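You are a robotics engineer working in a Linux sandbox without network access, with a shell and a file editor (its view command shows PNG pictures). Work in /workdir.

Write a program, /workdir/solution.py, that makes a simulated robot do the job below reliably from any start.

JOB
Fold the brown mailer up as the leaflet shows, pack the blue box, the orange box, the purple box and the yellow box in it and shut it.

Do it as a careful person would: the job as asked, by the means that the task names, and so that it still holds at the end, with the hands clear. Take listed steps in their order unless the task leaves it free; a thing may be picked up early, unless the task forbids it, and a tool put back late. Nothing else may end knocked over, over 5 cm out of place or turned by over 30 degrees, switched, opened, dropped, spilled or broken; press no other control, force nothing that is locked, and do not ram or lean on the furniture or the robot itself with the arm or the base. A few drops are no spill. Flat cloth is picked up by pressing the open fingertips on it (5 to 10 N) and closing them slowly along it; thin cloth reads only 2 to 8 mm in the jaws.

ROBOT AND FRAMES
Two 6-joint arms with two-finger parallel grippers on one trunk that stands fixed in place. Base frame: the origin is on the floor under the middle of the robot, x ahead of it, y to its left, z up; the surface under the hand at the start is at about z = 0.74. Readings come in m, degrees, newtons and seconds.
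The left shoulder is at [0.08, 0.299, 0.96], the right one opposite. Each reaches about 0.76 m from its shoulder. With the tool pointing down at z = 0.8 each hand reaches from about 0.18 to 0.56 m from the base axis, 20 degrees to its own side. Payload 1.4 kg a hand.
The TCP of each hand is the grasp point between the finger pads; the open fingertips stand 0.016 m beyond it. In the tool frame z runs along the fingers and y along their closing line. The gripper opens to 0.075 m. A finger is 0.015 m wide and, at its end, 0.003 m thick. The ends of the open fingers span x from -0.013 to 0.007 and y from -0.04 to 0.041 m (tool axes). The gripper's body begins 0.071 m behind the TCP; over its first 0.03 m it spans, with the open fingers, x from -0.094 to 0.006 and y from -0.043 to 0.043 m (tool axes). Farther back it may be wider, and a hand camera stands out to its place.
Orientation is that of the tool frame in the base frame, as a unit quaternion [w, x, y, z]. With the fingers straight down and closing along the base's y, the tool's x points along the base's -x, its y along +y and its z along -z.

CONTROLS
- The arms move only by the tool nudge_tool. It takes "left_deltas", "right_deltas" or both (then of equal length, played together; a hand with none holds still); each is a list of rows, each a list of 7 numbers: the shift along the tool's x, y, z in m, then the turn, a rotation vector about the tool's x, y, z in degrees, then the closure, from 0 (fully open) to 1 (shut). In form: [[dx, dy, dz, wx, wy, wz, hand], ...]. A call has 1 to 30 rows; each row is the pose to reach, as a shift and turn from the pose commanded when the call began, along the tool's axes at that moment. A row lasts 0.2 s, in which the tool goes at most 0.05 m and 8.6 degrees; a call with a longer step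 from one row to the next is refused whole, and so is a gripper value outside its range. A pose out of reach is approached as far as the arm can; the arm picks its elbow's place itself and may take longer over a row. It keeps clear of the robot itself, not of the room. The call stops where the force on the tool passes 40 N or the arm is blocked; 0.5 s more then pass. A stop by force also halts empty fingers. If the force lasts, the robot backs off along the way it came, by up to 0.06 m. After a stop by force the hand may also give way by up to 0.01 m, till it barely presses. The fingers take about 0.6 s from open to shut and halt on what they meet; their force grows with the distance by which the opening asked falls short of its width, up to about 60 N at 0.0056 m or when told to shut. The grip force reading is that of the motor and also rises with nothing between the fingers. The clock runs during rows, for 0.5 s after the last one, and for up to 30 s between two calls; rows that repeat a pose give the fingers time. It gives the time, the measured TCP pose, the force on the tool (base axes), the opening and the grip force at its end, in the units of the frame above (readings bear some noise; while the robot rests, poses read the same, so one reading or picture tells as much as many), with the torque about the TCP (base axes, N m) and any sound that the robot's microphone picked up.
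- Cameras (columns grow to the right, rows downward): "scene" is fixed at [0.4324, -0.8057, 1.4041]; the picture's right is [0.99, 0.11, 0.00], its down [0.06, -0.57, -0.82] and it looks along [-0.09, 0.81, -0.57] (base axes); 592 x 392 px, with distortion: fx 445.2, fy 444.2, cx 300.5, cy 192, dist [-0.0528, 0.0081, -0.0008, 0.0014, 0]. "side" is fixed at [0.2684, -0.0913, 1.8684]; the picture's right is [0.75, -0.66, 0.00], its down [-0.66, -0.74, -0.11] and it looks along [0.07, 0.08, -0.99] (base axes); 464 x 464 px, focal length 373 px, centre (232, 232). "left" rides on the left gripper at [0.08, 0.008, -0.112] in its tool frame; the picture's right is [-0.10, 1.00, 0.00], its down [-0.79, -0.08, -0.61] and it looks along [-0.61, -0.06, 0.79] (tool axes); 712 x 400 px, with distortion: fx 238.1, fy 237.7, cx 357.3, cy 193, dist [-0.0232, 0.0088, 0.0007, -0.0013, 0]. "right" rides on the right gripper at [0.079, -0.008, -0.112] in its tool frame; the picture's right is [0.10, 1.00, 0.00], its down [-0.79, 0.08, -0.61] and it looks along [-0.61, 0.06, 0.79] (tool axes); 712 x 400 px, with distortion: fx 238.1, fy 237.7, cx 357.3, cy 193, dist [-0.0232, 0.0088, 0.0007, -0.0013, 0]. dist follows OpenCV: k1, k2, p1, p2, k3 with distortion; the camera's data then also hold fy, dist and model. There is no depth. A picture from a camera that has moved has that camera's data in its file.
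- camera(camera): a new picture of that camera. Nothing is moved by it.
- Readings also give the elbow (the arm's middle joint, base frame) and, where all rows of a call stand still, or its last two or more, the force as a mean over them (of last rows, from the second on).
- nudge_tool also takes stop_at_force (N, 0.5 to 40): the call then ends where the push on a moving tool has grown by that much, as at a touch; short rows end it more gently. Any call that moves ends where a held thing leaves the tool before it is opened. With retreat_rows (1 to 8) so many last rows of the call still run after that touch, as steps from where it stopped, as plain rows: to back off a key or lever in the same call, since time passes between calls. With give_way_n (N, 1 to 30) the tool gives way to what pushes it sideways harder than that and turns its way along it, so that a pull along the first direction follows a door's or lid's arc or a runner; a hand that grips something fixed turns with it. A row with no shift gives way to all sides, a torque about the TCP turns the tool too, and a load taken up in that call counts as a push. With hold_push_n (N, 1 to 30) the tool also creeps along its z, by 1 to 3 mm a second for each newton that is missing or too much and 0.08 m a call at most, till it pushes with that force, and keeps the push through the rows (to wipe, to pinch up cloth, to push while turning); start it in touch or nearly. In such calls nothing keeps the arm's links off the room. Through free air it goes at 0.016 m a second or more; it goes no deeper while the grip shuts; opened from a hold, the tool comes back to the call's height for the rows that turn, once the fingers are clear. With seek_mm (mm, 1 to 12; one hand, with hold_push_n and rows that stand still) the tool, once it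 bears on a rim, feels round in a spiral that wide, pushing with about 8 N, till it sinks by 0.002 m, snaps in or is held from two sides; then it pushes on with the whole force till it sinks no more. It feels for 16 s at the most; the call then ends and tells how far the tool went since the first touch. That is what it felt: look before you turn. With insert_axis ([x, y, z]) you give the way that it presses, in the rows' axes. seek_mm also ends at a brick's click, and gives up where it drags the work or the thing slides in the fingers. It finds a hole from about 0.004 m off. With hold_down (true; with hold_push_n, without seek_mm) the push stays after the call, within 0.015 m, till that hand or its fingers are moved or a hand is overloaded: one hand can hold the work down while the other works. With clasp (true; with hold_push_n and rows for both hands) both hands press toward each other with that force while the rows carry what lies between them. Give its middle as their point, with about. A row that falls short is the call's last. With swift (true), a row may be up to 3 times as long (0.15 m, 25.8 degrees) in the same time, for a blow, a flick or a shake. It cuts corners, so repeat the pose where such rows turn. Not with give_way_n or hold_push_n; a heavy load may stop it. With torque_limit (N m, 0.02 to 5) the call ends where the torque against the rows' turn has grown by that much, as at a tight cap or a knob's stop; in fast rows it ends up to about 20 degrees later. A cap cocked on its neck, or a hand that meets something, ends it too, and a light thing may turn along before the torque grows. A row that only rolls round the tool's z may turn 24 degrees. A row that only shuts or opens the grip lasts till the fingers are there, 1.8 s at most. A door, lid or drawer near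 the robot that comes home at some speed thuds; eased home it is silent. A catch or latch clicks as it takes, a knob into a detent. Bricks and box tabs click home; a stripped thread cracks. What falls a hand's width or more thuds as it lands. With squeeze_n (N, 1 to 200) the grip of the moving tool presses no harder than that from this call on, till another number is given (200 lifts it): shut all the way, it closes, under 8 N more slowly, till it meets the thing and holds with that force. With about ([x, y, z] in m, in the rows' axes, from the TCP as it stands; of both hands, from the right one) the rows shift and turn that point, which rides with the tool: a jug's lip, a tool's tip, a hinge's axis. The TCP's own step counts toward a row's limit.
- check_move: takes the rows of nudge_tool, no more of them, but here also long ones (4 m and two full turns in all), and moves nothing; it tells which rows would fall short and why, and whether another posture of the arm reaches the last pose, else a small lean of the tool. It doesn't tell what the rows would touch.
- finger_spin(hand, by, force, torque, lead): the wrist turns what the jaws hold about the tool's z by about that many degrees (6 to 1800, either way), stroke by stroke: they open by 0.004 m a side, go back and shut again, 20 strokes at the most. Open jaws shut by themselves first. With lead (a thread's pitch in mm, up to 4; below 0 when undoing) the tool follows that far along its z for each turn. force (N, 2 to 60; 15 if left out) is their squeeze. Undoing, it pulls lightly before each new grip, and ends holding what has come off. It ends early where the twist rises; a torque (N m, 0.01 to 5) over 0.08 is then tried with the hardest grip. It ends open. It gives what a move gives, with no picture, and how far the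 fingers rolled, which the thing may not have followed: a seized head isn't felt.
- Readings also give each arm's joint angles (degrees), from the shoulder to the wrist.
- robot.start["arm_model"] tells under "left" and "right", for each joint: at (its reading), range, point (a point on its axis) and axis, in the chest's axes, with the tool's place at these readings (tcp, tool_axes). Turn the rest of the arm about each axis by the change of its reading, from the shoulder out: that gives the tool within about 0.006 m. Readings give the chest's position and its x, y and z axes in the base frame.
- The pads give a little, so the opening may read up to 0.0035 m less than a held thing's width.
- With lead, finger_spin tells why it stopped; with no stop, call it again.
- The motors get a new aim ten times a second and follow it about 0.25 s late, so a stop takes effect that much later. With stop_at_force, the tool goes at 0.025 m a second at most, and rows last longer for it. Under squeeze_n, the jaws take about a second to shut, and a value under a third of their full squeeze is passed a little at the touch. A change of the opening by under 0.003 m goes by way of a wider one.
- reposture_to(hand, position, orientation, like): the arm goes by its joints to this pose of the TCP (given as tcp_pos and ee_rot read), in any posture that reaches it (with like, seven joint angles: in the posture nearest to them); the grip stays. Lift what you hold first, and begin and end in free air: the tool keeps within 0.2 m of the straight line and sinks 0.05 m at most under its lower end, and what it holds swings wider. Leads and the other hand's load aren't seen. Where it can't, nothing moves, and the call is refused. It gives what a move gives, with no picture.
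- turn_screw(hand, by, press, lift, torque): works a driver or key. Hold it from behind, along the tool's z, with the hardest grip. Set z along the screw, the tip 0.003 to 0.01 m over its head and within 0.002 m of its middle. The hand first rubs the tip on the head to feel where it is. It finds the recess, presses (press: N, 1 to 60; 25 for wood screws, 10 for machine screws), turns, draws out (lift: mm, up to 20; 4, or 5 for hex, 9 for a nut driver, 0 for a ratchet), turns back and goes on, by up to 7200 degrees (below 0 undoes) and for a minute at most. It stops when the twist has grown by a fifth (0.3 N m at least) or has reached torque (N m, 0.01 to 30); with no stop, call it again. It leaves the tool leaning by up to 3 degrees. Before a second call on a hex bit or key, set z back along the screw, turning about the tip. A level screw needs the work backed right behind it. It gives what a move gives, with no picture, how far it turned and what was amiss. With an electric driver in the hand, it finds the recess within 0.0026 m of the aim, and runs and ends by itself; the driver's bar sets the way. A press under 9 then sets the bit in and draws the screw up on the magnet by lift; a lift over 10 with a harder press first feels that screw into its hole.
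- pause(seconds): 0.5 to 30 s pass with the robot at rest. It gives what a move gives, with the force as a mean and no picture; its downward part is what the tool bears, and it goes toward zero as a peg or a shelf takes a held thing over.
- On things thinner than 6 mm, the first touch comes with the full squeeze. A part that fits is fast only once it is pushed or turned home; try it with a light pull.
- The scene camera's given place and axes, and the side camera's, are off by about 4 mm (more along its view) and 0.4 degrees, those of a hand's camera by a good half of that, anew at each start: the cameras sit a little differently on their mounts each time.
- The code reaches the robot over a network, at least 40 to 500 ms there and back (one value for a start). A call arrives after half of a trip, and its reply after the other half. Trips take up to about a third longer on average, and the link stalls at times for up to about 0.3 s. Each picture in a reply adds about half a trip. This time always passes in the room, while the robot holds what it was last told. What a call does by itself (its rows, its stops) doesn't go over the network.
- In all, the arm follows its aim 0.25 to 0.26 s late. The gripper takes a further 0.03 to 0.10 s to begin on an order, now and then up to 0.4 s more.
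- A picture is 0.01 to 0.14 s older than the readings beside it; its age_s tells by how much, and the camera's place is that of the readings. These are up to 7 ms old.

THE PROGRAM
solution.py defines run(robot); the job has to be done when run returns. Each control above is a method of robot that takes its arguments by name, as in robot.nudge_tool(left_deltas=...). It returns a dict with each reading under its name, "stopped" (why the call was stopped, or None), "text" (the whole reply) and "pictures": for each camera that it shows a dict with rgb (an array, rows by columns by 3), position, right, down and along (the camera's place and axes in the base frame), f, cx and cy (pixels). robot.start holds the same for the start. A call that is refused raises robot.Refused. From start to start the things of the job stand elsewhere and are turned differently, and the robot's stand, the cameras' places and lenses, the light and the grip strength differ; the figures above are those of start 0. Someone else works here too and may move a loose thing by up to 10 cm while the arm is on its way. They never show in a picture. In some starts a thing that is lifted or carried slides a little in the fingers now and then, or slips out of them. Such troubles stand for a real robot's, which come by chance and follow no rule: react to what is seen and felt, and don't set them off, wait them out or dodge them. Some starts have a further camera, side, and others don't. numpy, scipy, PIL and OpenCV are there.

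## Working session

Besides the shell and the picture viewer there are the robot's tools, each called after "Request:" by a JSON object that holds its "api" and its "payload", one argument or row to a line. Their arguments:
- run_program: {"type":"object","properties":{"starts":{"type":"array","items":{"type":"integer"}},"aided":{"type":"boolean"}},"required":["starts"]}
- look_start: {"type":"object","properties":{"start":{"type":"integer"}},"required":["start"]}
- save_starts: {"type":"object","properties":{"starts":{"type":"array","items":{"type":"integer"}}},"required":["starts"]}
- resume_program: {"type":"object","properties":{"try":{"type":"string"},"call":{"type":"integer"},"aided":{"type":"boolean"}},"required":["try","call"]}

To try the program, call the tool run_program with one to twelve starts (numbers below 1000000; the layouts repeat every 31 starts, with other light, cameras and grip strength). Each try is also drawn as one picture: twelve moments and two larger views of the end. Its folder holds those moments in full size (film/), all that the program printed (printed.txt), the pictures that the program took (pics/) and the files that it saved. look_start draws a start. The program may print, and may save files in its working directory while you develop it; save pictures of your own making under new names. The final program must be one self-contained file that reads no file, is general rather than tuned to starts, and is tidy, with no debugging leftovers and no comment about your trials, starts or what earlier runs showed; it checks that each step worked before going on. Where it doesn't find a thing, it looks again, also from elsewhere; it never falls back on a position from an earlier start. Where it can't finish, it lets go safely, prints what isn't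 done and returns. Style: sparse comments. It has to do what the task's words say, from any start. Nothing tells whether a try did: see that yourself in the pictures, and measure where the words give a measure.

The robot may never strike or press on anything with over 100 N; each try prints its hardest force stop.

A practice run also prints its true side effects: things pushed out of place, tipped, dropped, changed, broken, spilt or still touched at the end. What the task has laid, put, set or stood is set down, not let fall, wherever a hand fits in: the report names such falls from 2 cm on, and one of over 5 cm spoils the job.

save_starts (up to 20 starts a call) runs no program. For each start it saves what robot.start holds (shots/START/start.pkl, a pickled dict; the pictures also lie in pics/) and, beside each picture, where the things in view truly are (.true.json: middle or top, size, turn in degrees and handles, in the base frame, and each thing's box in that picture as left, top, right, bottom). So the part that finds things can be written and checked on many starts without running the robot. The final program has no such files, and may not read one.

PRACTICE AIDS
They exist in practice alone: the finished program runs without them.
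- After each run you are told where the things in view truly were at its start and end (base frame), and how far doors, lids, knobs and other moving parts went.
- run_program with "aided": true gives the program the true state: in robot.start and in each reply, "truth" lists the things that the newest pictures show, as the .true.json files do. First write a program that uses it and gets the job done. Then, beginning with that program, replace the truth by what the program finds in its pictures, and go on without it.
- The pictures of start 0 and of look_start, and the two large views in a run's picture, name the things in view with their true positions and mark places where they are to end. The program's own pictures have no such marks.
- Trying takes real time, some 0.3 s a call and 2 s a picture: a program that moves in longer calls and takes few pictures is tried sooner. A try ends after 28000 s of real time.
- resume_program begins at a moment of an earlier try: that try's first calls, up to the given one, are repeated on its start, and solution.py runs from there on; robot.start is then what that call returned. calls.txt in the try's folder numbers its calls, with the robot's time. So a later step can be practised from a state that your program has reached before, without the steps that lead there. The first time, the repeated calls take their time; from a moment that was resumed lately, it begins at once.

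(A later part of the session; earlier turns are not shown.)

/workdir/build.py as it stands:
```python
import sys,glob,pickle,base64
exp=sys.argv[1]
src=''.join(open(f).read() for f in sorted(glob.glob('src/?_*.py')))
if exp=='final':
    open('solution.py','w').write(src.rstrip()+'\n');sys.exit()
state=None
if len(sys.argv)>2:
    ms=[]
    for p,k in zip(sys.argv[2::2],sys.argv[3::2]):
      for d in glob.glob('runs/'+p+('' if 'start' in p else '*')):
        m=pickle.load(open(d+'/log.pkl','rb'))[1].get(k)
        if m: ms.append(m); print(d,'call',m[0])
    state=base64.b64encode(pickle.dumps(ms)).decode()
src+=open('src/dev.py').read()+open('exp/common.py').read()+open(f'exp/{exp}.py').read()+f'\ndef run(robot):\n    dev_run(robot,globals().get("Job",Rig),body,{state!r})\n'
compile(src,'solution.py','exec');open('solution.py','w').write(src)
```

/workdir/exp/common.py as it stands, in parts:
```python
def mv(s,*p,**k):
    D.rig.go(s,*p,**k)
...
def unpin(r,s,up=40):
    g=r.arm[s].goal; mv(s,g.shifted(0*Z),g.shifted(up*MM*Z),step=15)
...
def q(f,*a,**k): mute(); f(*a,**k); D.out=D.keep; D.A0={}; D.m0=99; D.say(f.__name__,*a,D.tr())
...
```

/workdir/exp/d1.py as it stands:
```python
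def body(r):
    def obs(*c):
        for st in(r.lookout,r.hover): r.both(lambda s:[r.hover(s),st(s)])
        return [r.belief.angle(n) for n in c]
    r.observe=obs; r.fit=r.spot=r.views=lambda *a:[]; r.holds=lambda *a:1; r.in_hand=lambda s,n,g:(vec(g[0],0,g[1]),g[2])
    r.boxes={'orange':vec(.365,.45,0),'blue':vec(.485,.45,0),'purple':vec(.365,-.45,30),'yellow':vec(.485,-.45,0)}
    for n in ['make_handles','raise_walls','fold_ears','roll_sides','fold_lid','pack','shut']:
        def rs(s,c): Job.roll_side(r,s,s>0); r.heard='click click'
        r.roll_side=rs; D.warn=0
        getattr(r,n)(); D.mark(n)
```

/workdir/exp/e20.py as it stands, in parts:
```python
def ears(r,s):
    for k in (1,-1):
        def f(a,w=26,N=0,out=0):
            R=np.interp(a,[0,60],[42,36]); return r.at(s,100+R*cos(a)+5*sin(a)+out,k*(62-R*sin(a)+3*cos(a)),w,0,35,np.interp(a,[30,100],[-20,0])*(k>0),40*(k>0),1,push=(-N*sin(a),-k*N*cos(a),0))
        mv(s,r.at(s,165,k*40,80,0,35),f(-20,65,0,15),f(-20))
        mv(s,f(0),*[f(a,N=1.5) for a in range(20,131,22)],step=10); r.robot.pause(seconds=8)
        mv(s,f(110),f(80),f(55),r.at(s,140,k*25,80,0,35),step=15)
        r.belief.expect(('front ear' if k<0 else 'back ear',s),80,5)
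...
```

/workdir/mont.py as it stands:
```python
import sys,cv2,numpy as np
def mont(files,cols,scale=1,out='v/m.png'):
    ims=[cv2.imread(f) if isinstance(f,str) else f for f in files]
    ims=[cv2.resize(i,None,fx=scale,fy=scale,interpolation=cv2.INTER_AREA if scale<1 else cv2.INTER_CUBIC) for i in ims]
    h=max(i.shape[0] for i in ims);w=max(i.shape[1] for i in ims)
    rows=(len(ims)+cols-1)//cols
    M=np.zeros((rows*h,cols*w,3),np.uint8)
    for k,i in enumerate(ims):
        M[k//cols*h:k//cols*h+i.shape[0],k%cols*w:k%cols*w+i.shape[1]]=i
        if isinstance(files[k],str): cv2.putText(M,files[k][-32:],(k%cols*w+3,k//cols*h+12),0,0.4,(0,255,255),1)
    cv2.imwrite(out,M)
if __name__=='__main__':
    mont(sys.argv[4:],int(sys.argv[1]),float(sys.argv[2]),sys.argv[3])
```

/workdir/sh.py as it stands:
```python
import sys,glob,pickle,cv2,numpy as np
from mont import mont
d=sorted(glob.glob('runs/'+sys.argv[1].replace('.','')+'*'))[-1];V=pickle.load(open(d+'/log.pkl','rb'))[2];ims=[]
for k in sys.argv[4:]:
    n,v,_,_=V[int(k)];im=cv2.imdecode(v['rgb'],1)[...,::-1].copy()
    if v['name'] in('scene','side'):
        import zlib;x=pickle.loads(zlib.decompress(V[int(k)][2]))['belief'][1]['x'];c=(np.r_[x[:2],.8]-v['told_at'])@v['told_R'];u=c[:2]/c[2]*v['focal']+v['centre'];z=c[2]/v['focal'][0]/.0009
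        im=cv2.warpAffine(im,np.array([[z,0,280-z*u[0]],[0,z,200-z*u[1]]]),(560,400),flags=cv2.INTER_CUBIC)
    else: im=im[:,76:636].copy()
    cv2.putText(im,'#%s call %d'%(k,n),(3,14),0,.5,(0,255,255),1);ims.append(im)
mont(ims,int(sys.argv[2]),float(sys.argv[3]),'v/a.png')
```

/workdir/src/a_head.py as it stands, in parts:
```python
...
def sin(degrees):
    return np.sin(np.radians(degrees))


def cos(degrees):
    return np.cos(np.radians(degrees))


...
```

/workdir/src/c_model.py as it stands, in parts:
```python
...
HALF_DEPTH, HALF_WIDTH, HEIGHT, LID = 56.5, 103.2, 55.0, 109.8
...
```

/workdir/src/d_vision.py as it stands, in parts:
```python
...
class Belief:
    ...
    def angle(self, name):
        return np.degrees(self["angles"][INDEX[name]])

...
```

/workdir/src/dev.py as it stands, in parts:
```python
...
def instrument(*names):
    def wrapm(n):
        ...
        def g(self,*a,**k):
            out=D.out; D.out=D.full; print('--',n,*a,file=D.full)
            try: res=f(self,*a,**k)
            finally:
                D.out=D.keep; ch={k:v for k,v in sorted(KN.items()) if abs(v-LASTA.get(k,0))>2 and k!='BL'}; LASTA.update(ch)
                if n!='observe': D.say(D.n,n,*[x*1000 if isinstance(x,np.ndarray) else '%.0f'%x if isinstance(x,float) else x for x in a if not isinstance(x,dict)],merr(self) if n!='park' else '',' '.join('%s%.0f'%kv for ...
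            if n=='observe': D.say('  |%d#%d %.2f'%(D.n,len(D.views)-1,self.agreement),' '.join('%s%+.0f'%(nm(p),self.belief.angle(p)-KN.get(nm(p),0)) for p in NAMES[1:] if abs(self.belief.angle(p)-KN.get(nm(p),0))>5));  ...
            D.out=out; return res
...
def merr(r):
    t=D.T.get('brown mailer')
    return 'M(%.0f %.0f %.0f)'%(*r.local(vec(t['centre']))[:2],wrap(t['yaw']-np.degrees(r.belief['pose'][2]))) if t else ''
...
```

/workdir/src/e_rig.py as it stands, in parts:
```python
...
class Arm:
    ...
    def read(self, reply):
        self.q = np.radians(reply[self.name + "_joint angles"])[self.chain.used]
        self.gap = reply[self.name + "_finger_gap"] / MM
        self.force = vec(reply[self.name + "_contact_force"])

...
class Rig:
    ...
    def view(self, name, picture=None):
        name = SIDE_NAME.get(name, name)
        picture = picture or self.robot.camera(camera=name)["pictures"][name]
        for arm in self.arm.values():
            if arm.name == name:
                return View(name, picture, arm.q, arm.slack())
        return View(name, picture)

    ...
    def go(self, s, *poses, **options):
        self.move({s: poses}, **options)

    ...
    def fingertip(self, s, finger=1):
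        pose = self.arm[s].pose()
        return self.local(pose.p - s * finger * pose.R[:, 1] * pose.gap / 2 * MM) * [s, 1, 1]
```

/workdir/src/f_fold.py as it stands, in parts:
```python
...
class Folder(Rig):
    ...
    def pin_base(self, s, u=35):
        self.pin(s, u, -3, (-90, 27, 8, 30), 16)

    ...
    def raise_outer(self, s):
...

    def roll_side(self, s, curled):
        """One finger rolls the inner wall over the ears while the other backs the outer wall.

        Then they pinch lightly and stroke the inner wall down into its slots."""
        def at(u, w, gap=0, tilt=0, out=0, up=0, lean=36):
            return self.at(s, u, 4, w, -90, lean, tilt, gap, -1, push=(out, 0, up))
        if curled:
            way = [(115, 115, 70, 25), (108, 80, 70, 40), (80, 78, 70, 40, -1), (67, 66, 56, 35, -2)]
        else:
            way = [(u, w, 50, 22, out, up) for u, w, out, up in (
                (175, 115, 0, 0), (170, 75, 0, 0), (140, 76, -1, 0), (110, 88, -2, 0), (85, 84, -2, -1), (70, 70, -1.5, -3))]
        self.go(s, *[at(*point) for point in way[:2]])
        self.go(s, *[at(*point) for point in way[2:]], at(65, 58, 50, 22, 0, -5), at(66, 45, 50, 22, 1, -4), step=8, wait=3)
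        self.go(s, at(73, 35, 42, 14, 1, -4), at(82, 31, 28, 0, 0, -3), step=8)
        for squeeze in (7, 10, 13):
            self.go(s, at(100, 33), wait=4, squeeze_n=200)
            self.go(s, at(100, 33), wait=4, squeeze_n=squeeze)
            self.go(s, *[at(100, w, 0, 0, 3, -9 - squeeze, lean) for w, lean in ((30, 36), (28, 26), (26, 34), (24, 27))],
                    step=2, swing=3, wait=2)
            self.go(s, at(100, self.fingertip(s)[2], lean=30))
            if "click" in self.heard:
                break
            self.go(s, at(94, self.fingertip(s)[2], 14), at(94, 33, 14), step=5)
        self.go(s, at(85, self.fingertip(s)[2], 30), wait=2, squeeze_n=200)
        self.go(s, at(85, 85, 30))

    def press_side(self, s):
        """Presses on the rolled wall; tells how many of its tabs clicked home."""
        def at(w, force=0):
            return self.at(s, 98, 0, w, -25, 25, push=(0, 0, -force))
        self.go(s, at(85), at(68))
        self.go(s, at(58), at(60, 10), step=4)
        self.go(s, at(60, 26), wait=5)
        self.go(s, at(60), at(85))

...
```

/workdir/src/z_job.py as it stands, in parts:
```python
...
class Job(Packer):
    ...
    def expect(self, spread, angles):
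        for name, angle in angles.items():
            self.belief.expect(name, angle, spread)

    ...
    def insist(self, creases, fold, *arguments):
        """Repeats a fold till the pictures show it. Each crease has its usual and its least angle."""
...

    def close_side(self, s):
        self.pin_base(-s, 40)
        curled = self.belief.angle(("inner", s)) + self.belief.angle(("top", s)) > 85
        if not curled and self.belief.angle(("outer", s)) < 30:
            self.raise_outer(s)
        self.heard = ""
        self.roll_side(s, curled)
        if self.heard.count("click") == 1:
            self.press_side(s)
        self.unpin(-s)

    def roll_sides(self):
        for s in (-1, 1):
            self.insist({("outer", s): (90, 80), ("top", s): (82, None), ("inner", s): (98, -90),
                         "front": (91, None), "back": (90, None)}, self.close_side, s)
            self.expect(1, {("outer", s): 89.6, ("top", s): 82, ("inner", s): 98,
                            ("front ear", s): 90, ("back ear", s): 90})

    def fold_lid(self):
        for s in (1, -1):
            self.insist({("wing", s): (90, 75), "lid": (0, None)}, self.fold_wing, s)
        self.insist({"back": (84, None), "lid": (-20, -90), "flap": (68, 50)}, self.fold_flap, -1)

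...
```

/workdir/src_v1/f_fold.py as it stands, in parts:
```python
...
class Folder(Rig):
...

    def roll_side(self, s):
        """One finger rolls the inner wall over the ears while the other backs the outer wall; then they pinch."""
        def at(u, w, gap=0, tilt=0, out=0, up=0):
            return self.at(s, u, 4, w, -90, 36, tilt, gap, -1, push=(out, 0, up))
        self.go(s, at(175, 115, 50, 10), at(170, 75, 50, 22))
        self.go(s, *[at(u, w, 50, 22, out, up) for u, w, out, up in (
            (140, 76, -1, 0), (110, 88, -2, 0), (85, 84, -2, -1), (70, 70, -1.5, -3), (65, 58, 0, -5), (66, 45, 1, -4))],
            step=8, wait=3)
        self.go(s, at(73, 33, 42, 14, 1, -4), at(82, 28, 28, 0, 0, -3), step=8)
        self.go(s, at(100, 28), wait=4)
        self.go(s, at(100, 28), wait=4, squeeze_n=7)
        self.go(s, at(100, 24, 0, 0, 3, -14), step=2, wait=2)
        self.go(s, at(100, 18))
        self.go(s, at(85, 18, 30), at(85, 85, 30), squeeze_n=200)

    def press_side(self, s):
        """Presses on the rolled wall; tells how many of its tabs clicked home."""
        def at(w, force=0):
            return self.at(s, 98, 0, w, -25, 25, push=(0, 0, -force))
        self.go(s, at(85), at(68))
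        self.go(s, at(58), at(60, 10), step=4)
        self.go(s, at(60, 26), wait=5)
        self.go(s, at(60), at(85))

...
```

```bash
cd /workdir && python3 - <<'E'
import re
p='src/f_fold.py'; t=open(p).read()
a=t.index('    def roll_side('); b=t.index('    def press_side(')
t=t[:a]+'''    def roll_side(self, s):
        """One finger holds the outer wall upright while the other rolls the inner wall over the ears.

        Then they pinch lightly and stroke the inner wall down till its tabs click into their slots."""
        def at(u, w, gap=0, tilt=-4, inward=0, down=0):
            return self.at(s, u, 6, w, -90, np.interp(tilt, [25, 49], [34, 26]), tilt, gap, 1, push=(-inward, 0, -down))
        self.go(s, at(210, 85, 60, 49), at(205, 38, 60, 49))
        self.go(s, at(145, 32, 60, 49, 1), at(121, 36, 58, 49, 2), at(104, 42, 52, 32, 2.5, 1), at(104, 28, 44, 20, 2, 3),
                step=8)
        rolled = self.fingertip(s)[2] < 38
        if rolled:
            self.go(s, at(104, 25, 26, 0, 1, 1), step=8)
        for squeeze in (10, 13, 8) if rolled else ():
            self.go(s, at(106, 24, 11), step=4, wait=3, squeeze_n=200)
            self.go(s, at(101, 24), wait=7, squeeze_n=squeeze)
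            self.go(s, at(101, 22, down=squeeze), at(101, 19, down=squeeze + 7), step=1, wait=3)
            if self.heard.count("click") > 1:
                break
        self.go(s, at(101, self.fingertip(s)[2]))
        self.go(s, at(112, self.fingertip(s)[2], 28, 0), wait=2, squeeze_n=200)
        self.go(s, at(112, 85, 28, 0), step=15)

'''+t[b:]
t=t.replace('''        """Presses on the rolled wall; tells how many of its tabs clicked home."""\n''','')
open(p,'w').write(t)
p='src/z_job.py'; t=open(p).read()
a=t.index('    def close_side('); b=t.index('    def fold_lid(')
t=t[:a]+'''    def close_side(self, s):
        self.pin_base(-s, 50)
        if self.belief.angle(("outer", s)) < 30:
            self.raise_outer(s)
        self.roll_side(s)
        self.unpin(-s)

    def roll_sides(self):
        for s in (-1, 1):
            self.heard = ""
            self.insist({("outer", s): (90, 80), ("top", s): (82, None), ("inner", s): (98, None),
                         "front": (91, None), "back": (90, None)}, self.close_side, s)
            self.expect(1, {("outer", s): 89.6, ("top", s): 82, ("inner", s): 98,
                            ("front ear", s): 90, ("back ear", s): 90})
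            if self.heard.count("click") < 2:
                self.press_side(s)

'''+t[b:]
open(p,'w').write(t)
p='exp/d1.py'; t=open(p).read()
t=t.replace("def rs(s,c): Job.roll_side(r,s,s>0); r.heard='click click'","def rs(s): r.heard='click click'; Job.roll_side(r,s)")
open(p,'w').write(t)
p='exp/common.py'; t=open(p).read()
open(p,'w').write(t)
p='src/dev.py'; t=open(p).read()
t=t.replace("""merr(self) if n!='park' else '',""","""merr(self) if n!='park' else '',*['clicks %d'%self.heard.count('click')]*(n in('roll_side','press_side')),""")
open(p,'w').write(t)
E
python3 dry.py d1 .39 0 -90 | sed -n '/mark fold_ears/,$p' ; python3 build.py j3 088 fold_ears
```

```text
== mark fold_ears
143 pin:22 Rh:T 8 Rh:rw 10 Rh:L 9 Ra:T 8
144 pin:23 Rh:rw 11 Rh:L 11 Ra:T 4
145 pin:24 Rh:rw 11 Rh:L 11 Ra:T 5
160 unpin:28 Rh:rw 11 Rh:L 10 Ra:T 5 Rh:T 8
== mark roll_sides
185 pin:24 LEAD0.93
187 fold_wing:262 Rh:rw 11
188 fold_wing:263 Rh:rw 10
189 fold_wing:264 Rh:rw 12
195 pin:24 LEAD0.93
197 fold_wing:262 Lh:lw 11
198 fold_wing:263 Lh:lw 10
199 fold_wing:264 Lh:lw 12
208 fold_flap:286 Lh:lw 1 Lh:T 1 Lh:L 1
209 fold_flap:288 Lh:lw 2 Lh:L 1 Lh:T 0
== mark fold_lid
239 lower_in:195 Ra:T 5
240 lower_in:195 Ra:T 1
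241 lower_in:199 Ra:T 1
242 lower_in:201 Ra:T 2
243 lower_in:202 Ra:T 2
271 lower_in:195 Ra:T 12
272 lower_in:195 Ra:T 9
273 lower_in:199 Ra:T 9
274 lower_in:201 Ra:T 12
275 lower_in:202 Ra:T 8
== mark pack
283 lower_lid:309 Lh:T 7
== mark shut
293 calls
runs/088_start20 call 312
```

Request:
{"api": "resume_program", "payload": {
  "try": "088_start20",
  "call": 312,
  "aided": true
}}

```text
start 20: the program ran to its end; ended at 1590 s after 314 calls; force stops 0; side effects: none; picture: runs/092_start20/film.png
truly, at the start (base frame, m): brown mailer middle [0.435, -0.082, 0.741], turned -96.0 degrees; blue box middle [0.356, 0.226, 0.757], turned -74.0 degrees; brown mailer inside top [0.439, -0.082, 0.743], turned -96.0 degrees; orange box middle [0.506, 0.41, 0.754], turned -15.0 degrees; purple box middle [0.708, -0.268, 0.754], turned 119.0 degrees; yellow box middle [0.629, -0.376, 0.751], turned 93.0 degrees; brown mailer left front ear middle [0.366, 0.051, 0.741], turned to -0.0 degrees (shut 90.0, open 0.0); brown mailer front wall middle [0.352, -0.073, 0.741], turned to 0.0 degrees (shut 90.0, open 0.0); brown mailer left outer wall middle [0.449, 0.048, 0.741], turned to -0.0 degrees (shut 90.0, open 0.0); brown mailer left wall top middle [0.453, 0.079, 0.741], turned to 0.0 degrees (shut 90.0, open 0.0); brown mailer left inner wall middle [0.456, 0.109, 0.741], turned to 0.0 degrees (shut 90.0, open 0.0); brown mailer right inner wall middle [0.414, -0.273, 0.741], turned to 0.0 degrees (shut 90.0, open 0.0); brown mailer left back ear middle [0.531, 0.033, 0.741], turned to 0.0 degrees (shut 90.0, open 0.0); brown mailer right wall top middle [0.417, -0.243, 0.741], turned to 0.0 degrees (shut 90.0, open 0.0); brown mailer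 right front ear middle [0.339, -0.197, 0.741], turned to -0.0 degrees (shut 90.0, open 0.0); brown mailer back wall middle [0.519, -0.091, 0.741], turned to -0.0 degrees (shut 90.0, open 0.0)
truly, at the end (base frame, m): brown mailer middle [0.373, 0.004, 0.742], turned -84.0 degrees; blue box middle [0.363, 0.033, 0.76], turned -81.0 degrees; brown mailer inside top [0.377, 0.004, 0.743], turned -84.0 degrees; orange box middle [0.392, 0.049, 0.757], turned -81.0 degrees; purple box middle [0.404, -0.034, 0.757], turned 97.0 degrees; yellow box middle [0.362, -0.049, 0.754], turned 96.0 degrees; brown mailer left lid wing middle [0.396, 0.1, 0.852], turned to 88.0 degrees (shut 90.0, open 0.0); brown mailer left wall top middle [0.362, 0.104, 0.797], turned to 80.1 degrees (shut 90.0, open 0.0); brown mailer right lid wing middle [0.417, -0.088, 0.852], turned to 78.7 degrees (shut 90.0, open 0.0); brown mailer right wall top middle [0.384, -0.096, 0.796], turned to 94.9 degrees (shut 90.0, open 0.0); brown mailer left outer wall middle [0.362, 0.107, 0.769], turned to 89.6 degrees (shut 90.0, open 0.0); brown mailer left front ear middle [0.328, 0.1, 0.77], turned to 89.5 degrees (shut 90.0, open 0.0); brown mailer right front ear middle [0.35, -0.099, 0.77], turned to 89.5 degrees (shut 90.0, open 0.0); brown mailer left inner wall middle [0.362, 0.1, 0.771], turned to 99.0 degrees (shut 90.0, open 0.0); brown mailer right outer wall middle [0.384, -0.099, 0.769], turned to 89.5 degrees (shut 90.0, open 0.0); brown mailer right inner wall middle [0.384, -0.092, 0.769], turned to 84.7 degrees (shut 90.0, open 0.0)
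truly, parts that move: brown mailer left front ear turns from 90 (shut) to 0 (open) degrees: -0 at the start, -0 to 95 on the way, 89.5 at the end; brown mailer front wall turns from 90 (shut) to 0 (open) degrees: 0 at the start, 0 to 92.4 on the way, 85.4 at the end; brown mailer left outer wall turns from 90 (shut) to 0 (open) degrees: -0 at the start, -0 to 90.6 on the way, 89.6 at the end; brown mailer left wall top turns from 90 (shut) to 0 (open) degrees: 0 at the start, 0 to 99 on the way, 80.1 at the end; brown mailer left inner wall turns from 90 (shut) to 0 (open) degrees: 0 at the start, -1.4 to 105.2 on the way, 99 at the end; brown mailer right inner wall turns from 90 (shut) to 0 (open) degrees: 0 at the start, -2.2 to 111.4 on the way, 84.7 at the end; brown mailer left back ear turns from 90 (shut) to 0 (open) degrees: 0 at the start, 0 to 94.8 on the way, 89.5 at the end; brown mailer right wall top turns from 90 (shut) to 0 (open) degrees: 0 at the start, 0 to 99.1 on the way, 94.9 at the end
```

```bash
cd /workdir && ./all; cat src/g_carry.py
```

```text
### runs/092_start20
321 raise_outer -1 M(4 6 0) B91 F92 lbe87 lfe88 li6 lo42 lt45 rbe87 rfe87 ri7 rt58
333 roll_side -1 M(5 6 0) clicks 2 lbe90 li100 lo90 lt80 |340#3 0.74 lfe-6 lt-7 rt-7
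349 raise_outer 1 M(4 5 -1) ri4 ro44 rt47
364 roll_side 1 M(3 6 0) clicks 2 rbe90 rfe90 ri99 ro90 rt80 |371#7 0.79 rfe-5 rt-7
379 fold_wing 1 M(4 2 -4) rw2 |385#11 0.76 
393 fold_wing 1 M(4 0 -4) |399#15 0.76 
407 fold_wing 1 M(2 6 -1) B87 rw88 |413#19 0.70 L-7 rw+22
421 fold_wing -1 M(2 4 1) B91 lw3 |427#23 0.71 rw+29
435 fold_wing -1 M(4 6 0) B88 lw88 |441#27 0.66 L-5 lw+19 rw+29
451 fold_flap -1 M(3 6 0) B83 L-22 T71 |457#31 0.75 lw+17 rw+28
468 in_hand orange seen [-1.1  0.  -1.6] -3 guess [-0.7 -2.  -0.2] true [-4.   9.3 -1.3]
477 lower_in True [-42.6  22.1  16. ] yaw -1
492 in_hand purple seen [-5.7  0.   6.5] 2 guess [-3.2 -2.5 -0.6] true [ 0.3 -4.8 -1.2]
501 lower_in True [41.2 26.9 16. ] yaw 0
513 in_hand blue seen [-5.1  0.   8.6] -4 guess [-1.9  2.2  0. ] true [-7.5  8.   4.2]
522 lower_in True [-32.5 -22.3  19. ] yaw 1
534 in_hand yellow seen [-0.4  0.   5.8] -9 guess [ 1.5 -1.7 -0.3] true [ 3.6 -6.1 -0.3]
543 lower_in True [ 51.3 -17.5  13. ] yaw -1 |550#56 0.71 lw+13 rw+26
556 lower_lid -1 M(2 2 2) B91 L5 ri86 rt95
559 tuck_flap -1 M(2 2 2) L-1 T76
562 press_lid -1 M(3 2 2) F90 |569#60 0.68 lw+13 rt-14 ri+13 rw+25
575 lower_lid -1 M(2 2 2) L6
578 tuck_flap -1 M(2 2 2) L0
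581 press_lid -1 M(2 2 2) F87 T70 |588#64 0.65 lw+13 rt-15 ri+13 rw+25
594 lower_lid -1 M(2 1 2) L7 T76
597 tuck_flap -1 M(3 1 2) L1 T92
600 press_lid -1 M(3 1 2) T68 |607#68 0.64 T+19 lw+13 rt-15 ri+14 rw+25
613 lower_lid -1 M(1 0 3) L7 T76
616 tuck_flap -1 M(1 0 3) L1
619 press_lid -1 M(1 0 3) T66 |626#72 0.60 T+13 lw+12 rt-16 ri+14 rw+26
EXC Failed('the crease lid does not stay folded') [('body', 1827), ('shut', 1661), ('insist', 1564)]
08:30:41


# ---------------------------------------------------------------- handling the boxes

CHEST = vec(-0.08, -0.44, 0.80), vec(0.168, 0.44, 0.85)
GRIP_DEPTH = 14 * MM
SQUEEZE = 35
MIDDLE = vec(0, 48, 0) * MM
# Inward corners of the blank's outline, each with the way to a free spot beside it.
FRONT_NOOK, BACK_NOOK = (162, -64, 16, -16), (162, 64, 16, 16)
WING_NOOK, FLAP_NOOK = (116, 116, 22, 9), (95, 219, 18, 16)
NOOK_PAIRS = [(WING_NOOK, WING_NOOK), (WING_NOOK, FRONT_NOOK), (FRONT_NOOK, WING_NOOK), (FLAP_NOOK, FRONT_NOOK),
              (FRONT_NOOK, FLAP_NOOK), (BACK_NOOK, FRONT_NOOK), (FRONT_NOOK, BACK_NOOK)]
PARKING = [(0.365, 0.45), (0.485, 0.45), (0.40, 0.52), (0.50, 0.51), (0.31, 0.50)]
# In the mailer's frame: where across it a box goes down, where it ends, and how far toward the lid.
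SLOTS = {"orange": (-38, -38, 23), "purple": (38, 38, 23), "blue": (-29, -29, -20), "yellow": (59, 51, -20)}
SURVEY = [(0.33, 0.42, 0.25, -90, 0), (0.40, 0.17, 0.27, -90, 15), (0.30, 0.27, 0.22, -90, -6)]


def hand_points(pose):
    """Points on the fingers, the rail that they run on, the camera and the wrist."""
    fingers = [(x, k * (pose.gap / 2 + back), -d) for d in (0, 12, 24, 36, 60) for k in (-1, 1)
               for x in (7, 0, -8 - 0.66 * d) for back in (0, 3 + 0.28 * d)]
    rail = [(x, y, z) for x in (-94, -44, 6) for y in (-43, 0, 43) for z in (-87, -101)]
    camera = [(x, y, z) for x in (50, 100) for y in (-20, 20) for z in (-115, -141)]
    wrist = [(x, y, -215) for x in (-78, -10) for y in (-34, 34)]
    return vec(fingers + rail + camera + wrist) * MM @ pose.R.T + pose.p


def distance(points, low, high):
    return np.linalg.norm(np.maximum(0, np.maximum(low - points, points - high)), axis=1).min()


def box_centre(name, place):
    return vec(place[0], place[1], TABLE + BOXES[name][0][2] / 2 * MM)


def suits_packing(s, R):
    return abs(R[2, 0]) < 0.3 and abs(R[2, 1]) < 0.1 and R[0, 0] + s * R[1, 0] < 0


class Packer(Folder):
    def __init__(self, robot):
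        super().__init__(robot)
        self.boxes = {}

    def feasible(self, s, *poses):
        """Whether the arm can go straight through these poses, clear of the table and its own chest."""
        arm, q = self.arm[s], self.arm[s].aim
        for pose in [poses[0]] + [a.toward(b, k / 4) for a, b in zip(poses, poses[1:]) for k in range(1, 5)]:
            points = hand_points(pose)
            if distance(points, *CHEST) < 0.033 or points[:, 2].min() < TABLE + min(0.001, pose.p[2] - TABLE - 0.007):
                return False
            q, miss = arm.solve(pose, q)
            if miss > 0.001:
                return False
        return True

    def clearance(self, points, skip=None):
        return min([distance((points - box_centre(name, place)) @ turn(Z, place[2]),
                             *np.outer([-0.5, 0.5], BOXES[name][0]) * MM)
                    for name, place in self.boxes.items() if name != skip], default=1)

    def grasps(self, s, name, upright=False):
        """Pairs of approach and grasp, the most upright first."""
        (length, width, height), place = BOXES[name][0], self.boxes[name]
        options = [(abs(lean) + 2 * abs(skew) + 2.5 * abs(tilt) + 35 * (way % 2) + 200 * abs(along), way, lean, skew,
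                    tilt, along) for way in range(4) for lean in (0, 12, 24, 35, 45, 51, -12, -24, -35)
                   for skew in (0, -12, 12, -24, 24) for tilt in (0, -10, 10, -20, 20) for along in (0, -0.25, 0.25)
                   if way % 2 == 0 or (length < OPEN - 10 and not (skew or along))]
        for _, way, lean, skew, tilt, along in sorted(options):
            R = attitude(place[2] + 90 * way + skew, lean, tilt)
            if upright and (way % 2 or not suits_packing(s, R)):
                continue
            p = box_centre(name, place) + turn(Z, place[2]) @ vec(along * length * MM, 0, height / 2 * MM - GRIP_DEPTH)
            gap = OPEN if way % 2 else min(OPEN, width + 20 + 0.6 * abs(skew) + 0.4 * abs(tilt))
            grasp = Pose(p + R[:, 2] * [0.006, 0.006, 0], R, gap)
            approach = grasp.shifted(0.05 * Z - R[:, 2] * [0.03, 0.03, 0])
            if self.clearance(hand_points(grasp), name) > 0.004 and self.feasible(s, grasp, approach):
                yield approach, grasp

    def settle(self, s, pose, **options):
        """Goes to a pose in free air and makes up for where the soft joints come to rest."""
        self.go(s, pose, **options)
        error = self.arm[s].pose().p - pose.p
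        return np.clip(-error, -0.01, 0.01)

    def holds(self, s, name):
        return self.arm[s].gap > BOXES[name][0][1] - 6

    def spot(self, names, views):
        """Updates the places of the boxes that these pictures show; gives the names of the others."""
        found = {name: find_box(name, views, self.belief.shape()) for name in names}
        self.boxes.update({name: place for name, place in found.items() if place is not None})
        return [name for name in names if found[name] is None]

    def search(self, name):
        for stand in SURVEY:
            self.both(lambda s: [above(s, *stand)])
            if not self.spot([name], self.views(-1, 1, *self.fixed)):
                return
        raise Failed(f"the {name} box is nowhere to be seen")

    def aside(self, s):
        return above(s, 0.37, 0.34, 0.13)

    def rake(self, s, name):
        """Draws a box that no grasp reaches toward the middle of the arm's range."""
        size, centre = vec(BOXES[name][0]) * MM, box_centre(name, self.boxes[name])
        way = unit((vec(0.42, -0.3 * s, 0) - centre) * [1, 1, 0])
        behind = 0.5 / abs(way @ turn(Z, self.boxes[name][2]) / size).max()
        bearing = np.degrees(np.arctan2(centre[1] + 0.3 * s, centre[0] - 0.06))
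        hands = [attitude(180, lean) for lean in (-15, -30, -45)] + [
            attitude(bearing - 90 * s, 0, -s * tilt) for tilt in (30, 50, 60, 68)]
        for margin, R in [(margin, R) for margin in (0.018, 0.008, -0.005) for R in hands]:
            start = Pose(centre - (behind + margin) * way + (size[2] / 2 - GRIP_DEPTH * R[2, 2] ** 2) * Z, R, 0,
                         np.r_[-2 * Z, 0, 0, 0])
            end = Pose(start.p + 0.08 * way, R, 0, start.push)
            if self.feasible(s, start.shifted(0.03 * Z), start, end):
                self.go(s, end.shifted(0.05 * Z), start.shifted(0.03 * Z))
                return self.go(s, start, end, end.shifted(0.05 * Z), step=8)

    def pick(self, name):
        """Grips a box where a last look shows it; gives the side of the hand."""
        for _ in range(6):
            before = self.boxes[name]
            s = 1 if before[1] < 0 else -1
            self.go(s, self.aside(s))
            approach, grasp = next(self.grasps(s, name, True), None) or next(self.grasps(s, name), (None, None))
            if grasp:
                self.go(s, approach)
            else:
                self.rake(s, name)
            if not grasp or self.spot([name], self.views(s)):
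                self.search(name)
                continue
            shift = box_centre(name, self.boxes[name]) - box_centre(name, before)
            twist = wrap(self.boxes[name][2] - before[2], 180)
            if np.linalg.norm(shift) > 0.015 or abs(twist) > 12:
                continue
            grasp = grasp.turned(box_centre(name, before), Z, twist).shifted(shift)
            grasp = grasp.shifted(self.settle(s, grasp.shifted(0.03 * Z), step=10))
            self.go(s, grasp.shifted(0.028 * Z), grasp, step=8)
            self.go(s, grasp.opened(0), wait=4, squeeze_n=SQUEEZE)
            if self.holds(s, name):
                self.boxes[name][2] += wrap(np.degrees(np.arctan2(*grasp.R[1::-1, 1])) - self.boxes[name][2], 90)
                return s
            self.go(s, grasp, grasp, approach, squeeze_n=200)
        raise Failed(f"the {name} box could not be gripped")

    def set_down(self, s, pose, play):
        pose = pose.shifted(self.settle(s, pose.shifted(0.012 * Z), step=10))
        self.go(s, pose.shifted(-0.002 * Z), step=4)
        pose = pose.opened(min(OPEN, self.arm[s].gap + play))
        self.go(s, pose, wait=2, squeeze_n=200)
        self.go(s, pose.shifted(0.075 * Z), step=10)

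    def park(self, s, name):
        """Sets a held box down at the side, out of the way of the folding."""
        held, centre = self.arm[s].pose().opened(0), box_centre(name, self.boxes[name])
        spots = [vec(x, -s * y, centre[2]) for x, y in PARKING]
        for spot in [spot for spot in spots if self.clearance(spot[None], name) > 0.058]:
            for yaw in (0, 180, 30, -30, 150, -150, 60, -60, 120, -120, 90, -90):
                down = held.turned(centre, Z, wrap(yaw - self.boxes[name][2])).shifted(spot - centre)
                way = [held.shifted(0.045 * Z), down.shifted(0.045 * Z)]
                if self.clearance(hand_points(down), name) > 0.015 and self.feasible(s, way[0].toward(way[1], 0.1),
                                                                                    way[1], down):
                    self.go(s, *way, step=18)
                    if self.holds(s, name):
                        self.set_down(s, down, 14)
                        self.boxes[name] = vec(*spot[:2], yaw)
                    return self.go(s, self.aside(s), squeeze_n=200)
        raise Failed(f"there is no room to set the {name} box aside")

    def in_hand(self, s, name, guess):
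        """Where the hand's camera shows a held box: its middle in the tool's frame, and the hand's lean to it."""
        pose = self.arm[s].pose()

        def lie(x):
            return pose.p + pose.R @ vec(x[0], 0, x[1]), pose.R @ turn(Y, x[2])
        x = fit_box([Paint(*self.views(s), name)], lie, guess, (0.004, 0.004, 5))
        return vec(x[0], 0, x[1]), x[2]

    def lower_in(self, s, name, middle, lean):
        """Lowers a held box into its place in the mailer and lets go, unless it meets something on the way."""
        entry, u, v = SLOTS[name]

        def at(u, v, bottom, tilt=0):
            pose = self.at(s, s * u, v, bottom + BOXES[name][0][2] / 2, 0, lean, tilt)
            return pose.shifted(-pose.R @ middle)
        tilt = -5 * (v > 0)
        self.go(s, at(s * 200, -15, 74), at(entry, -15, 74), step=18)
        fix = self.settle(s, at(entry, v, 66, tilt), step=10)
        for bottom in (42, 20, 6):
            self.go(s, at(entry, v, bottom, tilt).shifted(fix), step=6)
            if not self.holds(s, name) or self.arm[s].pose().p[2] > at(entry, v, bottom + 7, tilt).p[2]:
                self.go(s, at(entry, v, 74, tilt), at(entry, -15, 74), at(s * 215, -15, 74), step=15)
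                return False
        self.go(s, at(u, v, 6, tilt).shifted(fix), at(u, v, 2, tilt).shifted(fix), step=4)
        pose = self.arm[s].goal.opened(self.arm[s].gap + 8)
        self.go(s, pose, wait=2, squeeze_n=200)
        self.go(s, pose.shifted(0.05 * Z), at(u, -15, 70).opened(pose.gap), step=10)
        self.go(s, at(s * 170, -20, 80).opened(pose.gap))
        return True

    def poke(self, s, points):
        """Poses that lead the shut fingertips along points on the table. A slight lean would ride up on card."""
        for camera, lean, tilt in ((-90, 0, 0), (-50, 32, 0), (-60, 42, 0), (-60, 54, 0), (0, 0, 0), (0, 0, 14)):
            R = attitude(s * (camera - 90), lean, s * tilt)
            poses = [Pose(point - R[:, 0] * 0.003 * (lean > 0), R) for point in points]
            if self.feasible(s, poses[0].shifted(0.04 * Z), *poses, poses[-1].shifted(0.04 * Z)):
                return poses

    def cage(self, shift, twist, nearest):
        """Ways for the two hands to enter opposite nooks of the blank's outline and take it along."""
        shape = self.belief.shape()
        middle = shape.place(0, MIDDLE)
        for k, pair in [(k, pair) for pair in NOOK_PAIRS for k in (1, -1)]:
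            tracks = {}
            for s, (u, v, du, dv) in zip((-1, 1), pair):
                entry, nook = (shape.place(0, vec(k * s * (u + out * du), v + out * dv, 0) * MM) for out in (1, 0))
                tracks[s] = vec([entry] + [middle + share * shift + turn(Z, share * twist) @ (nook - middle)
                                           for share in (0, 0.2, 0.4, 0.6, 0.8, 0.95, 1)])
            if (tracks[-1] - tracks[1])[:, 1].min() > 0.08 and min(t[:, 0].min() for t in tracks.values()) > nearest:
                ways = {s: self.poke(s, track) for s, track in tracks.items()}
                if all(ways.values()) and min(cdist(hand_points(a), hand_points(b)).min()
                                              for a, b in zip(*ways.values())) > 0.07:
                    return ways

    def drag(self, ways):
        def at(s, i, clasp=3.0, pull=0 * X):
            inward = unit((ways[-s][i].p - ways[s][i].p) * [1, 1, 0])
            return Pose(ways[s][i].p, ways[s][i].R, 0, np.r_[pull + clasp * inward - 4.5 * Z, 0, 0, 0])
        self.both(lambda s: [ways[s][0].shifted(0.05 * Z), ways[s][0].shifted(0.012 * Z)])
        self.both(lambda s: [ways[s][0], at(s, 0, 0)], step=4)
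        self.both(lambda s: [at(s, 1, 2, 3.5 * unit(ways[s][1].p - ways[s][0].p))], step=4)
        seat = {s: arm.pose().p - ways[s][1].p for s, arm in self.arm.items()}
        spread = {s: (seat[s] - seat[-s]) / 2 for s in seat}
        pull = {s: 3 * unit(way[2].p - way[1].p) for s, way in ways.items()}
        for i in (2, 3, 4, 5, 6, 7, 7):
            self.both(lambda s: [at(s, i, pull=pull[s])], step=8)
            for s, arm in self.arm.items():
                pull[s] = np.clip(pull[s] + 130 * (ways[s][i].p + spread[s] - arm.pose().p) * [1, 1, 0], -6, 6)
        reached = {s: arm.pose().opened(0) for s, arm in self.arm.items()}
        away = {s: 0.01 * unit(reached[s].p - reached[-s].p) for s in reached}
        self.both(lambda s: [reached[s], reached[s].shifted(away[s] + 0.008 * Z), reached[s].shifted(away[s] + 0.05 * Z)],
                  step=10)
```

```bash
cd /workdir && ./fl 0 372 457 150 | grep -v "R(1[68].*g[57][05] *$" ; ./fl 0 551 563 150; python3 sh.py 092 2 1 24 25 26 27
```

```text
372 L(-22 -7 14.3)e(2 -1 0)F(0 -1 3)g30 
373 L(-22 -8 6.7)e(2 -2 1)F(0 1 7)g30 
374 L(-20 -8 6.6)e(4 -2 1)F(3 3 11)g30 
375 R(125 79 103.3)e(0 -2 -7)F(0 7 -1)g60 
376 R(73 59 118.8)e(7 23 9)F(4 6 2)g34 BL98 L6 rw12
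377 R(71 64 116.3)e(5 11 6)F(1 -1 0)g14 
378 R(184 19 113.2)e(-1 -1 -2)F(-1 2 -2)g60 M(6 4 1 y-4) BL90 L-1 rw2 the left forearm leant on something, up to 8 N
379 L(-24 -9 82.8)e(0 -3 -3)F(0 0 -3)g30 
380 L(-159 -12 163.4)e(1 -2 -2)F(0 -4 -1)g73 R(161 -11 165.0)e(1 -1 0)F(0 -4 -1)g72 
386 L(-24 -6 14.9)e(0 0 1)F(0 0 2)g30 M(5 9 1 y-1) 
387 L(-22 -8 6.4)e(2 -2 0)F(0 1 7)g30 
388 L(-22 -7 7.2)e(2 -1 1)F(3 2 12)g30 
389 R(125 79 104.5)e(-1 -2 -5)F(1 2 0)g59 
390 R(74 59 117.4)e(7 23 7)F(4 5 1)g34 BL97 L6 rw13
391 R(74 68 115.3)e(8 14 5)F(4 1 0)g14 
392 R(186 20 113.3)e(1 0 -2)F(0 1 -1)g60 M(6 3 1 y-4) BL91 L-1 rw4
393 L(-23 -8 83.3)e(1 -2 -3)F(0 0 -3)g30 
400 L(-21 -6 13.6)e(3 0 0)F(0 0 2)g30 M(5 9 1 y-1) 
401 L(-21 -7 6.5)e(3 -1 0)F(0 1 10)g30 
402 L(-21 -7 6.9)e(3 -1 1)F(3 2 12)g29 
403 R(124 78 106.4)e(-2 -3 -4)F(1 5 -2)g60 
404 R(68 42 109.4)e(2 6 -1)F(2 4 -1)g34 B88 BL84 L-4 rw148
405 R(67 54 109.0)e(1 1 -1)F(2 0 -1)g14 BL88 L0 rw161
406 R(185 19 114.1)e(0 -1 -1)F(-1 -1 -1)g60 rw88
407 L(-24 -7 82.5)e(0 -1 -4)F(-1 0 -4)g30 
408 L(-160 -10 164.1)e(0 0 -1)F(0 -4 -1)g72 R(160 -9 164.7)e(0 1 0)F(0 -4 -2)g74 
414 R(25 -6 14.7)e(1 0 1)F(0 -1 2)g29 
415 R(25 -6 7.8)e(1 0 2)F(0 0 9)g29 
416 R(23 -7 8.5)e(-1 -1 2)F(-2 1 16)g29 
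417 L(-123 79 104.6)e(2 -2 -5)F(-2 8 -1)g60 
418 L(-70 58 116.1)e(-4 22 6)F(-3 5 1)g34 B91 BL100 L9 lw12
419 L(-70 69 115.3)e(-4 16 5)F(-2 3 1)g14 BL99 L8 lw9
420 L(-184 21 114.4)e(1 1 -1)F(1 0 -1)g60 M(3 7 1 y1) BL90 L-2 lw3 the right forearm leant on something, up to 5 N
421 R(24 -6 84.3)e(0 0 -2)F(0 0 -2)g29 
422 L(-160 -10 163.9)e(0 0 -1)F(1 -4 -1)g75 R(159 -10 165.5)e(-1 0 1)F(0 -4 0)g74 rw79
428 R(22 -9 14.3)e(-2 -3 0)F(1 -1 2)g30 M(4 9 1 y0) 
429 R(23 -9 8.3)e(-1 -3 2)F(-1 2 7)g30 
430 R(22 -10 8.5)e(-2 -4 2)F(-2 1 14)g30 
431 L(-125 78 104.3)e(1 -3 -6)F(-2 6 0)g60 
432 L(-69 43 107.8)e(-3 7 -2)F(-2 4 -1)g34 B88 BL85 L-3 lw147
433 L(-69 55 108.0)e(-3 1 -2)F(0 0 0)g14 BL89 L1 lw159
434 L(-185 19 113.8)e(0 -1 -1)F(1 -1 -1)g60 lw88
435 R(24 -8 84.4)e(0 -2 -2)F(1 1 -1)g30 
436 L(-160 -11 163.8)e(0 -1 -1)F(1 -5 -1)g73 R(160 -10 165.1)e(0 0 0)F(0 -4 -1)g73 
442 R(101 -1 67.6)e(1 -1 -2)F(1 -4 1)g0 
443 R(100 0 61.4)e(0 0 -1)F(1 0 9)g0 
444 R(100 0 62.3)e(0 0 0)F(-1 -1 18)g0 
445 L(-41 53 178.7)e(1 -4 -7)F(-1 1 -1)g59 
446 L(-41 55 180.9)e(1 -1 -5)F(1 5 1)g2 BL92 L3
447 L(-41 140 118.0)e(1 5 18)F(1 -1 4)g2 B83 BL34 L-49 T129
449 L(-43 106 162.2)e(-1 7 5)F(0 -1 1)g2 BL61 L-22 T71 ri99
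450 L(-41 69 188.9)e(1 -1 -3)F(2 4 0)g40 
451 R(99 0 140.5)e(-1 0 -1)F(1 -1 -2)g0 
551 R(100 0 70.9)e(0 0 1)F(0 -1 1)g0 
552 R(100 0 62.0)e(0 0 0)F(-1 1 7)g0 
553 R(99 -2 62.2)e(-1 -2 0)F(0 1 19)g0 
554 L(-13 131 123.1)e(2 -2 0)F(1 -1 1)g73 
555 L(-8 18 122.4)e(7 40 27)F(0 6 6)g73 B91 BL121 L29 ri86 rt94
556 L(-21 23 175.5)e(-6 2 -2)F(-2 -2 -2)g73 M(3 4 2 y2) BL97 L5
557 L(-15 -13 166.3)e(0 2 7)F(3 3 6)g38 T94
558 L(-21 -30 79.0)e(-6 15 3)F(1 2 -1)g39 BL91 L-1 T76
559 L(-21 -33 69.2)e(-6 14 7)F(0 1 1)g39 li99
560 L(-33 -46 39.8)e(-18 -24 -21)F(-1 -1 3)g54 F90
562 L(-15 -23 148.3)e(0 -2 -3)F(1 2 -1)g75 T74
563 R(100 -1 140.6)e(0 -1 -1)F(1 -1 -2)g0 
```

View /workdir/v/a.png

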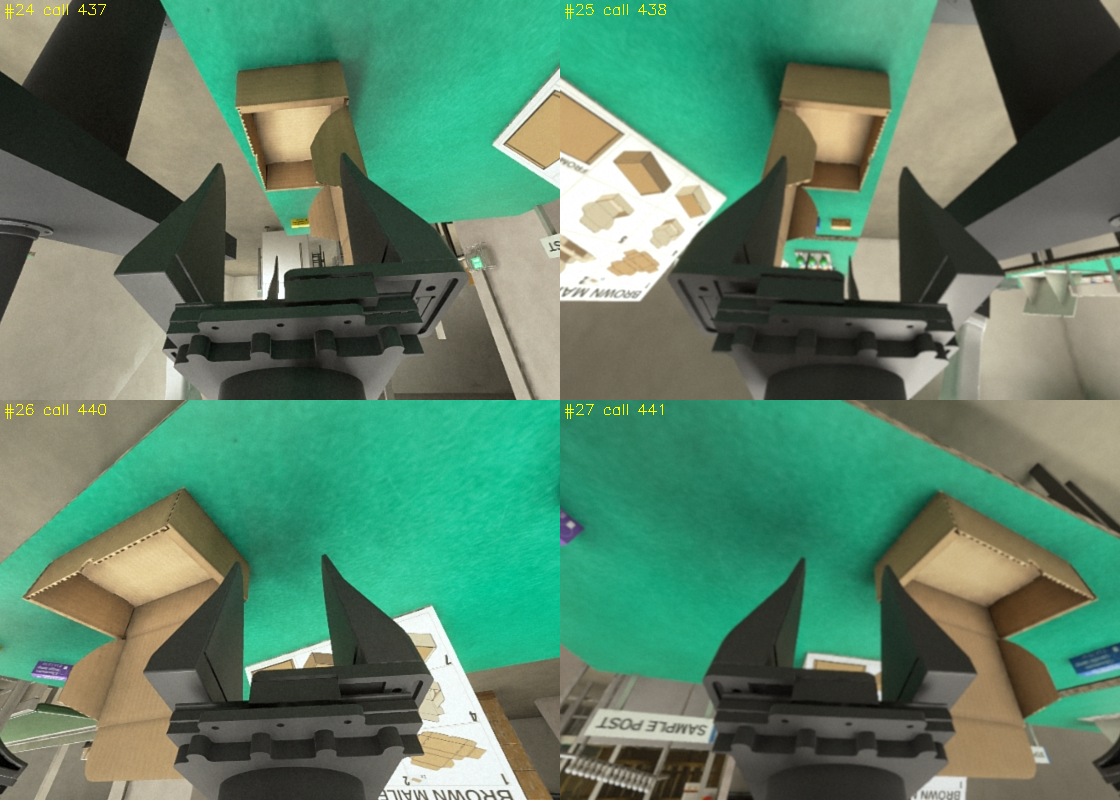

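View /workdir/runs/092_start20/film.png

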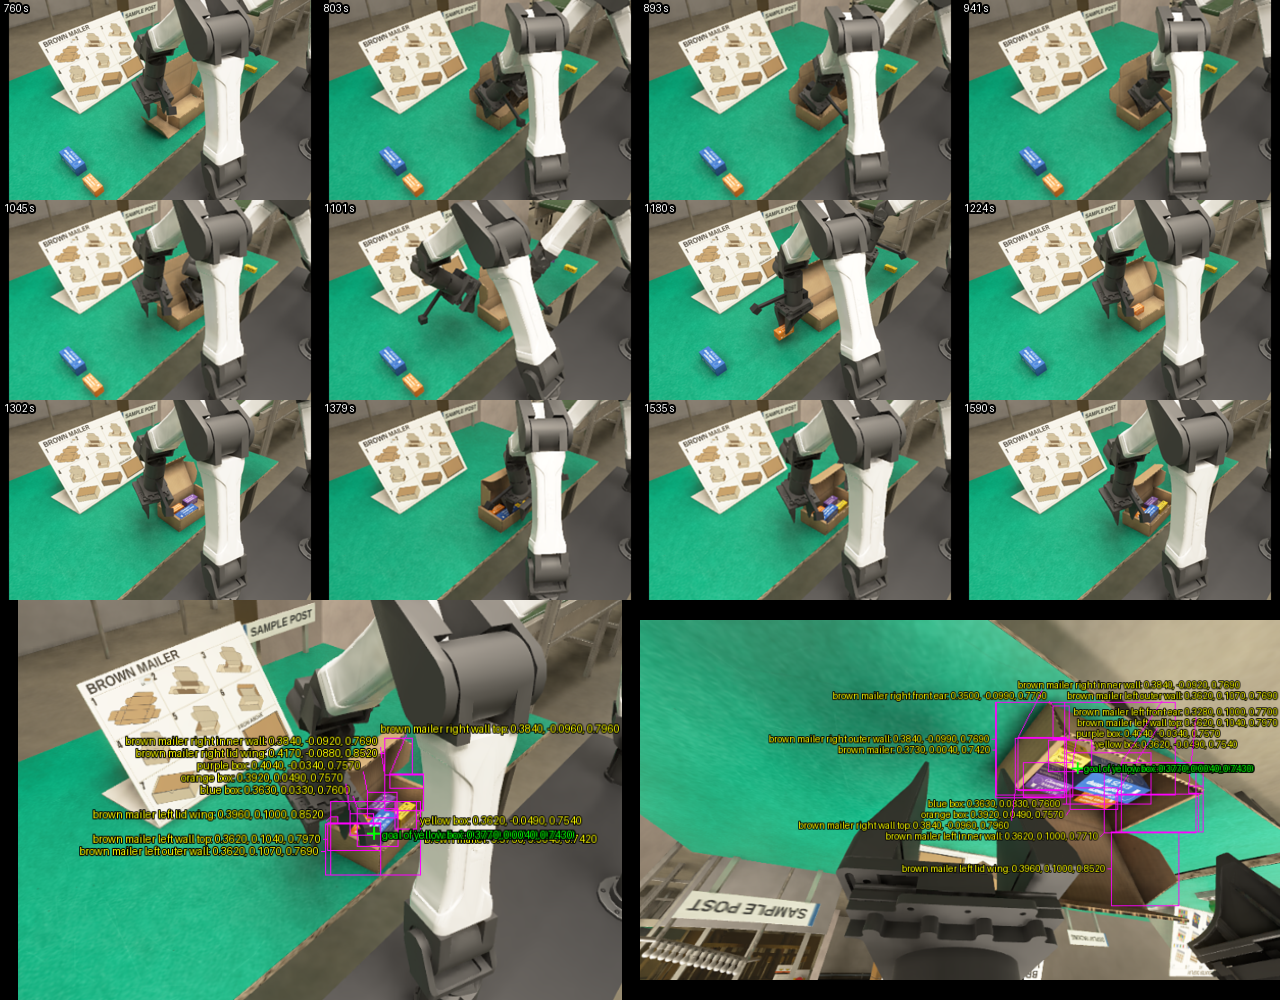

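```bash
cd /workdir && cat > exp/w1.py <<'E'
def body(r):
    s=1
    def at(angle, gap=60, force=0, radius=36):
        return r.at(s, 96 + radius * cos(angle), HALF_DEPTH - radius * sin(angle) + 5 * max(cos(angle), 0), 110,
                       0, 58, 0, gap, -1, push=(-force * sin(angle), -force * cos(angle), 0))
    q(r.pin_floor,-s)
    mv(s, r.at(s, 185, 40, 115, 0, 45, 0, 60), at(-25, radius=85), at(-35))
    for a in range(-20,141,20):
        mv(s,at(a,force=2.5),step=8)
        if a in(0,40): r.view(s)
E
python3 build.py w1 092 roll_sides
```

```text
runs/092_start20 call 371
```

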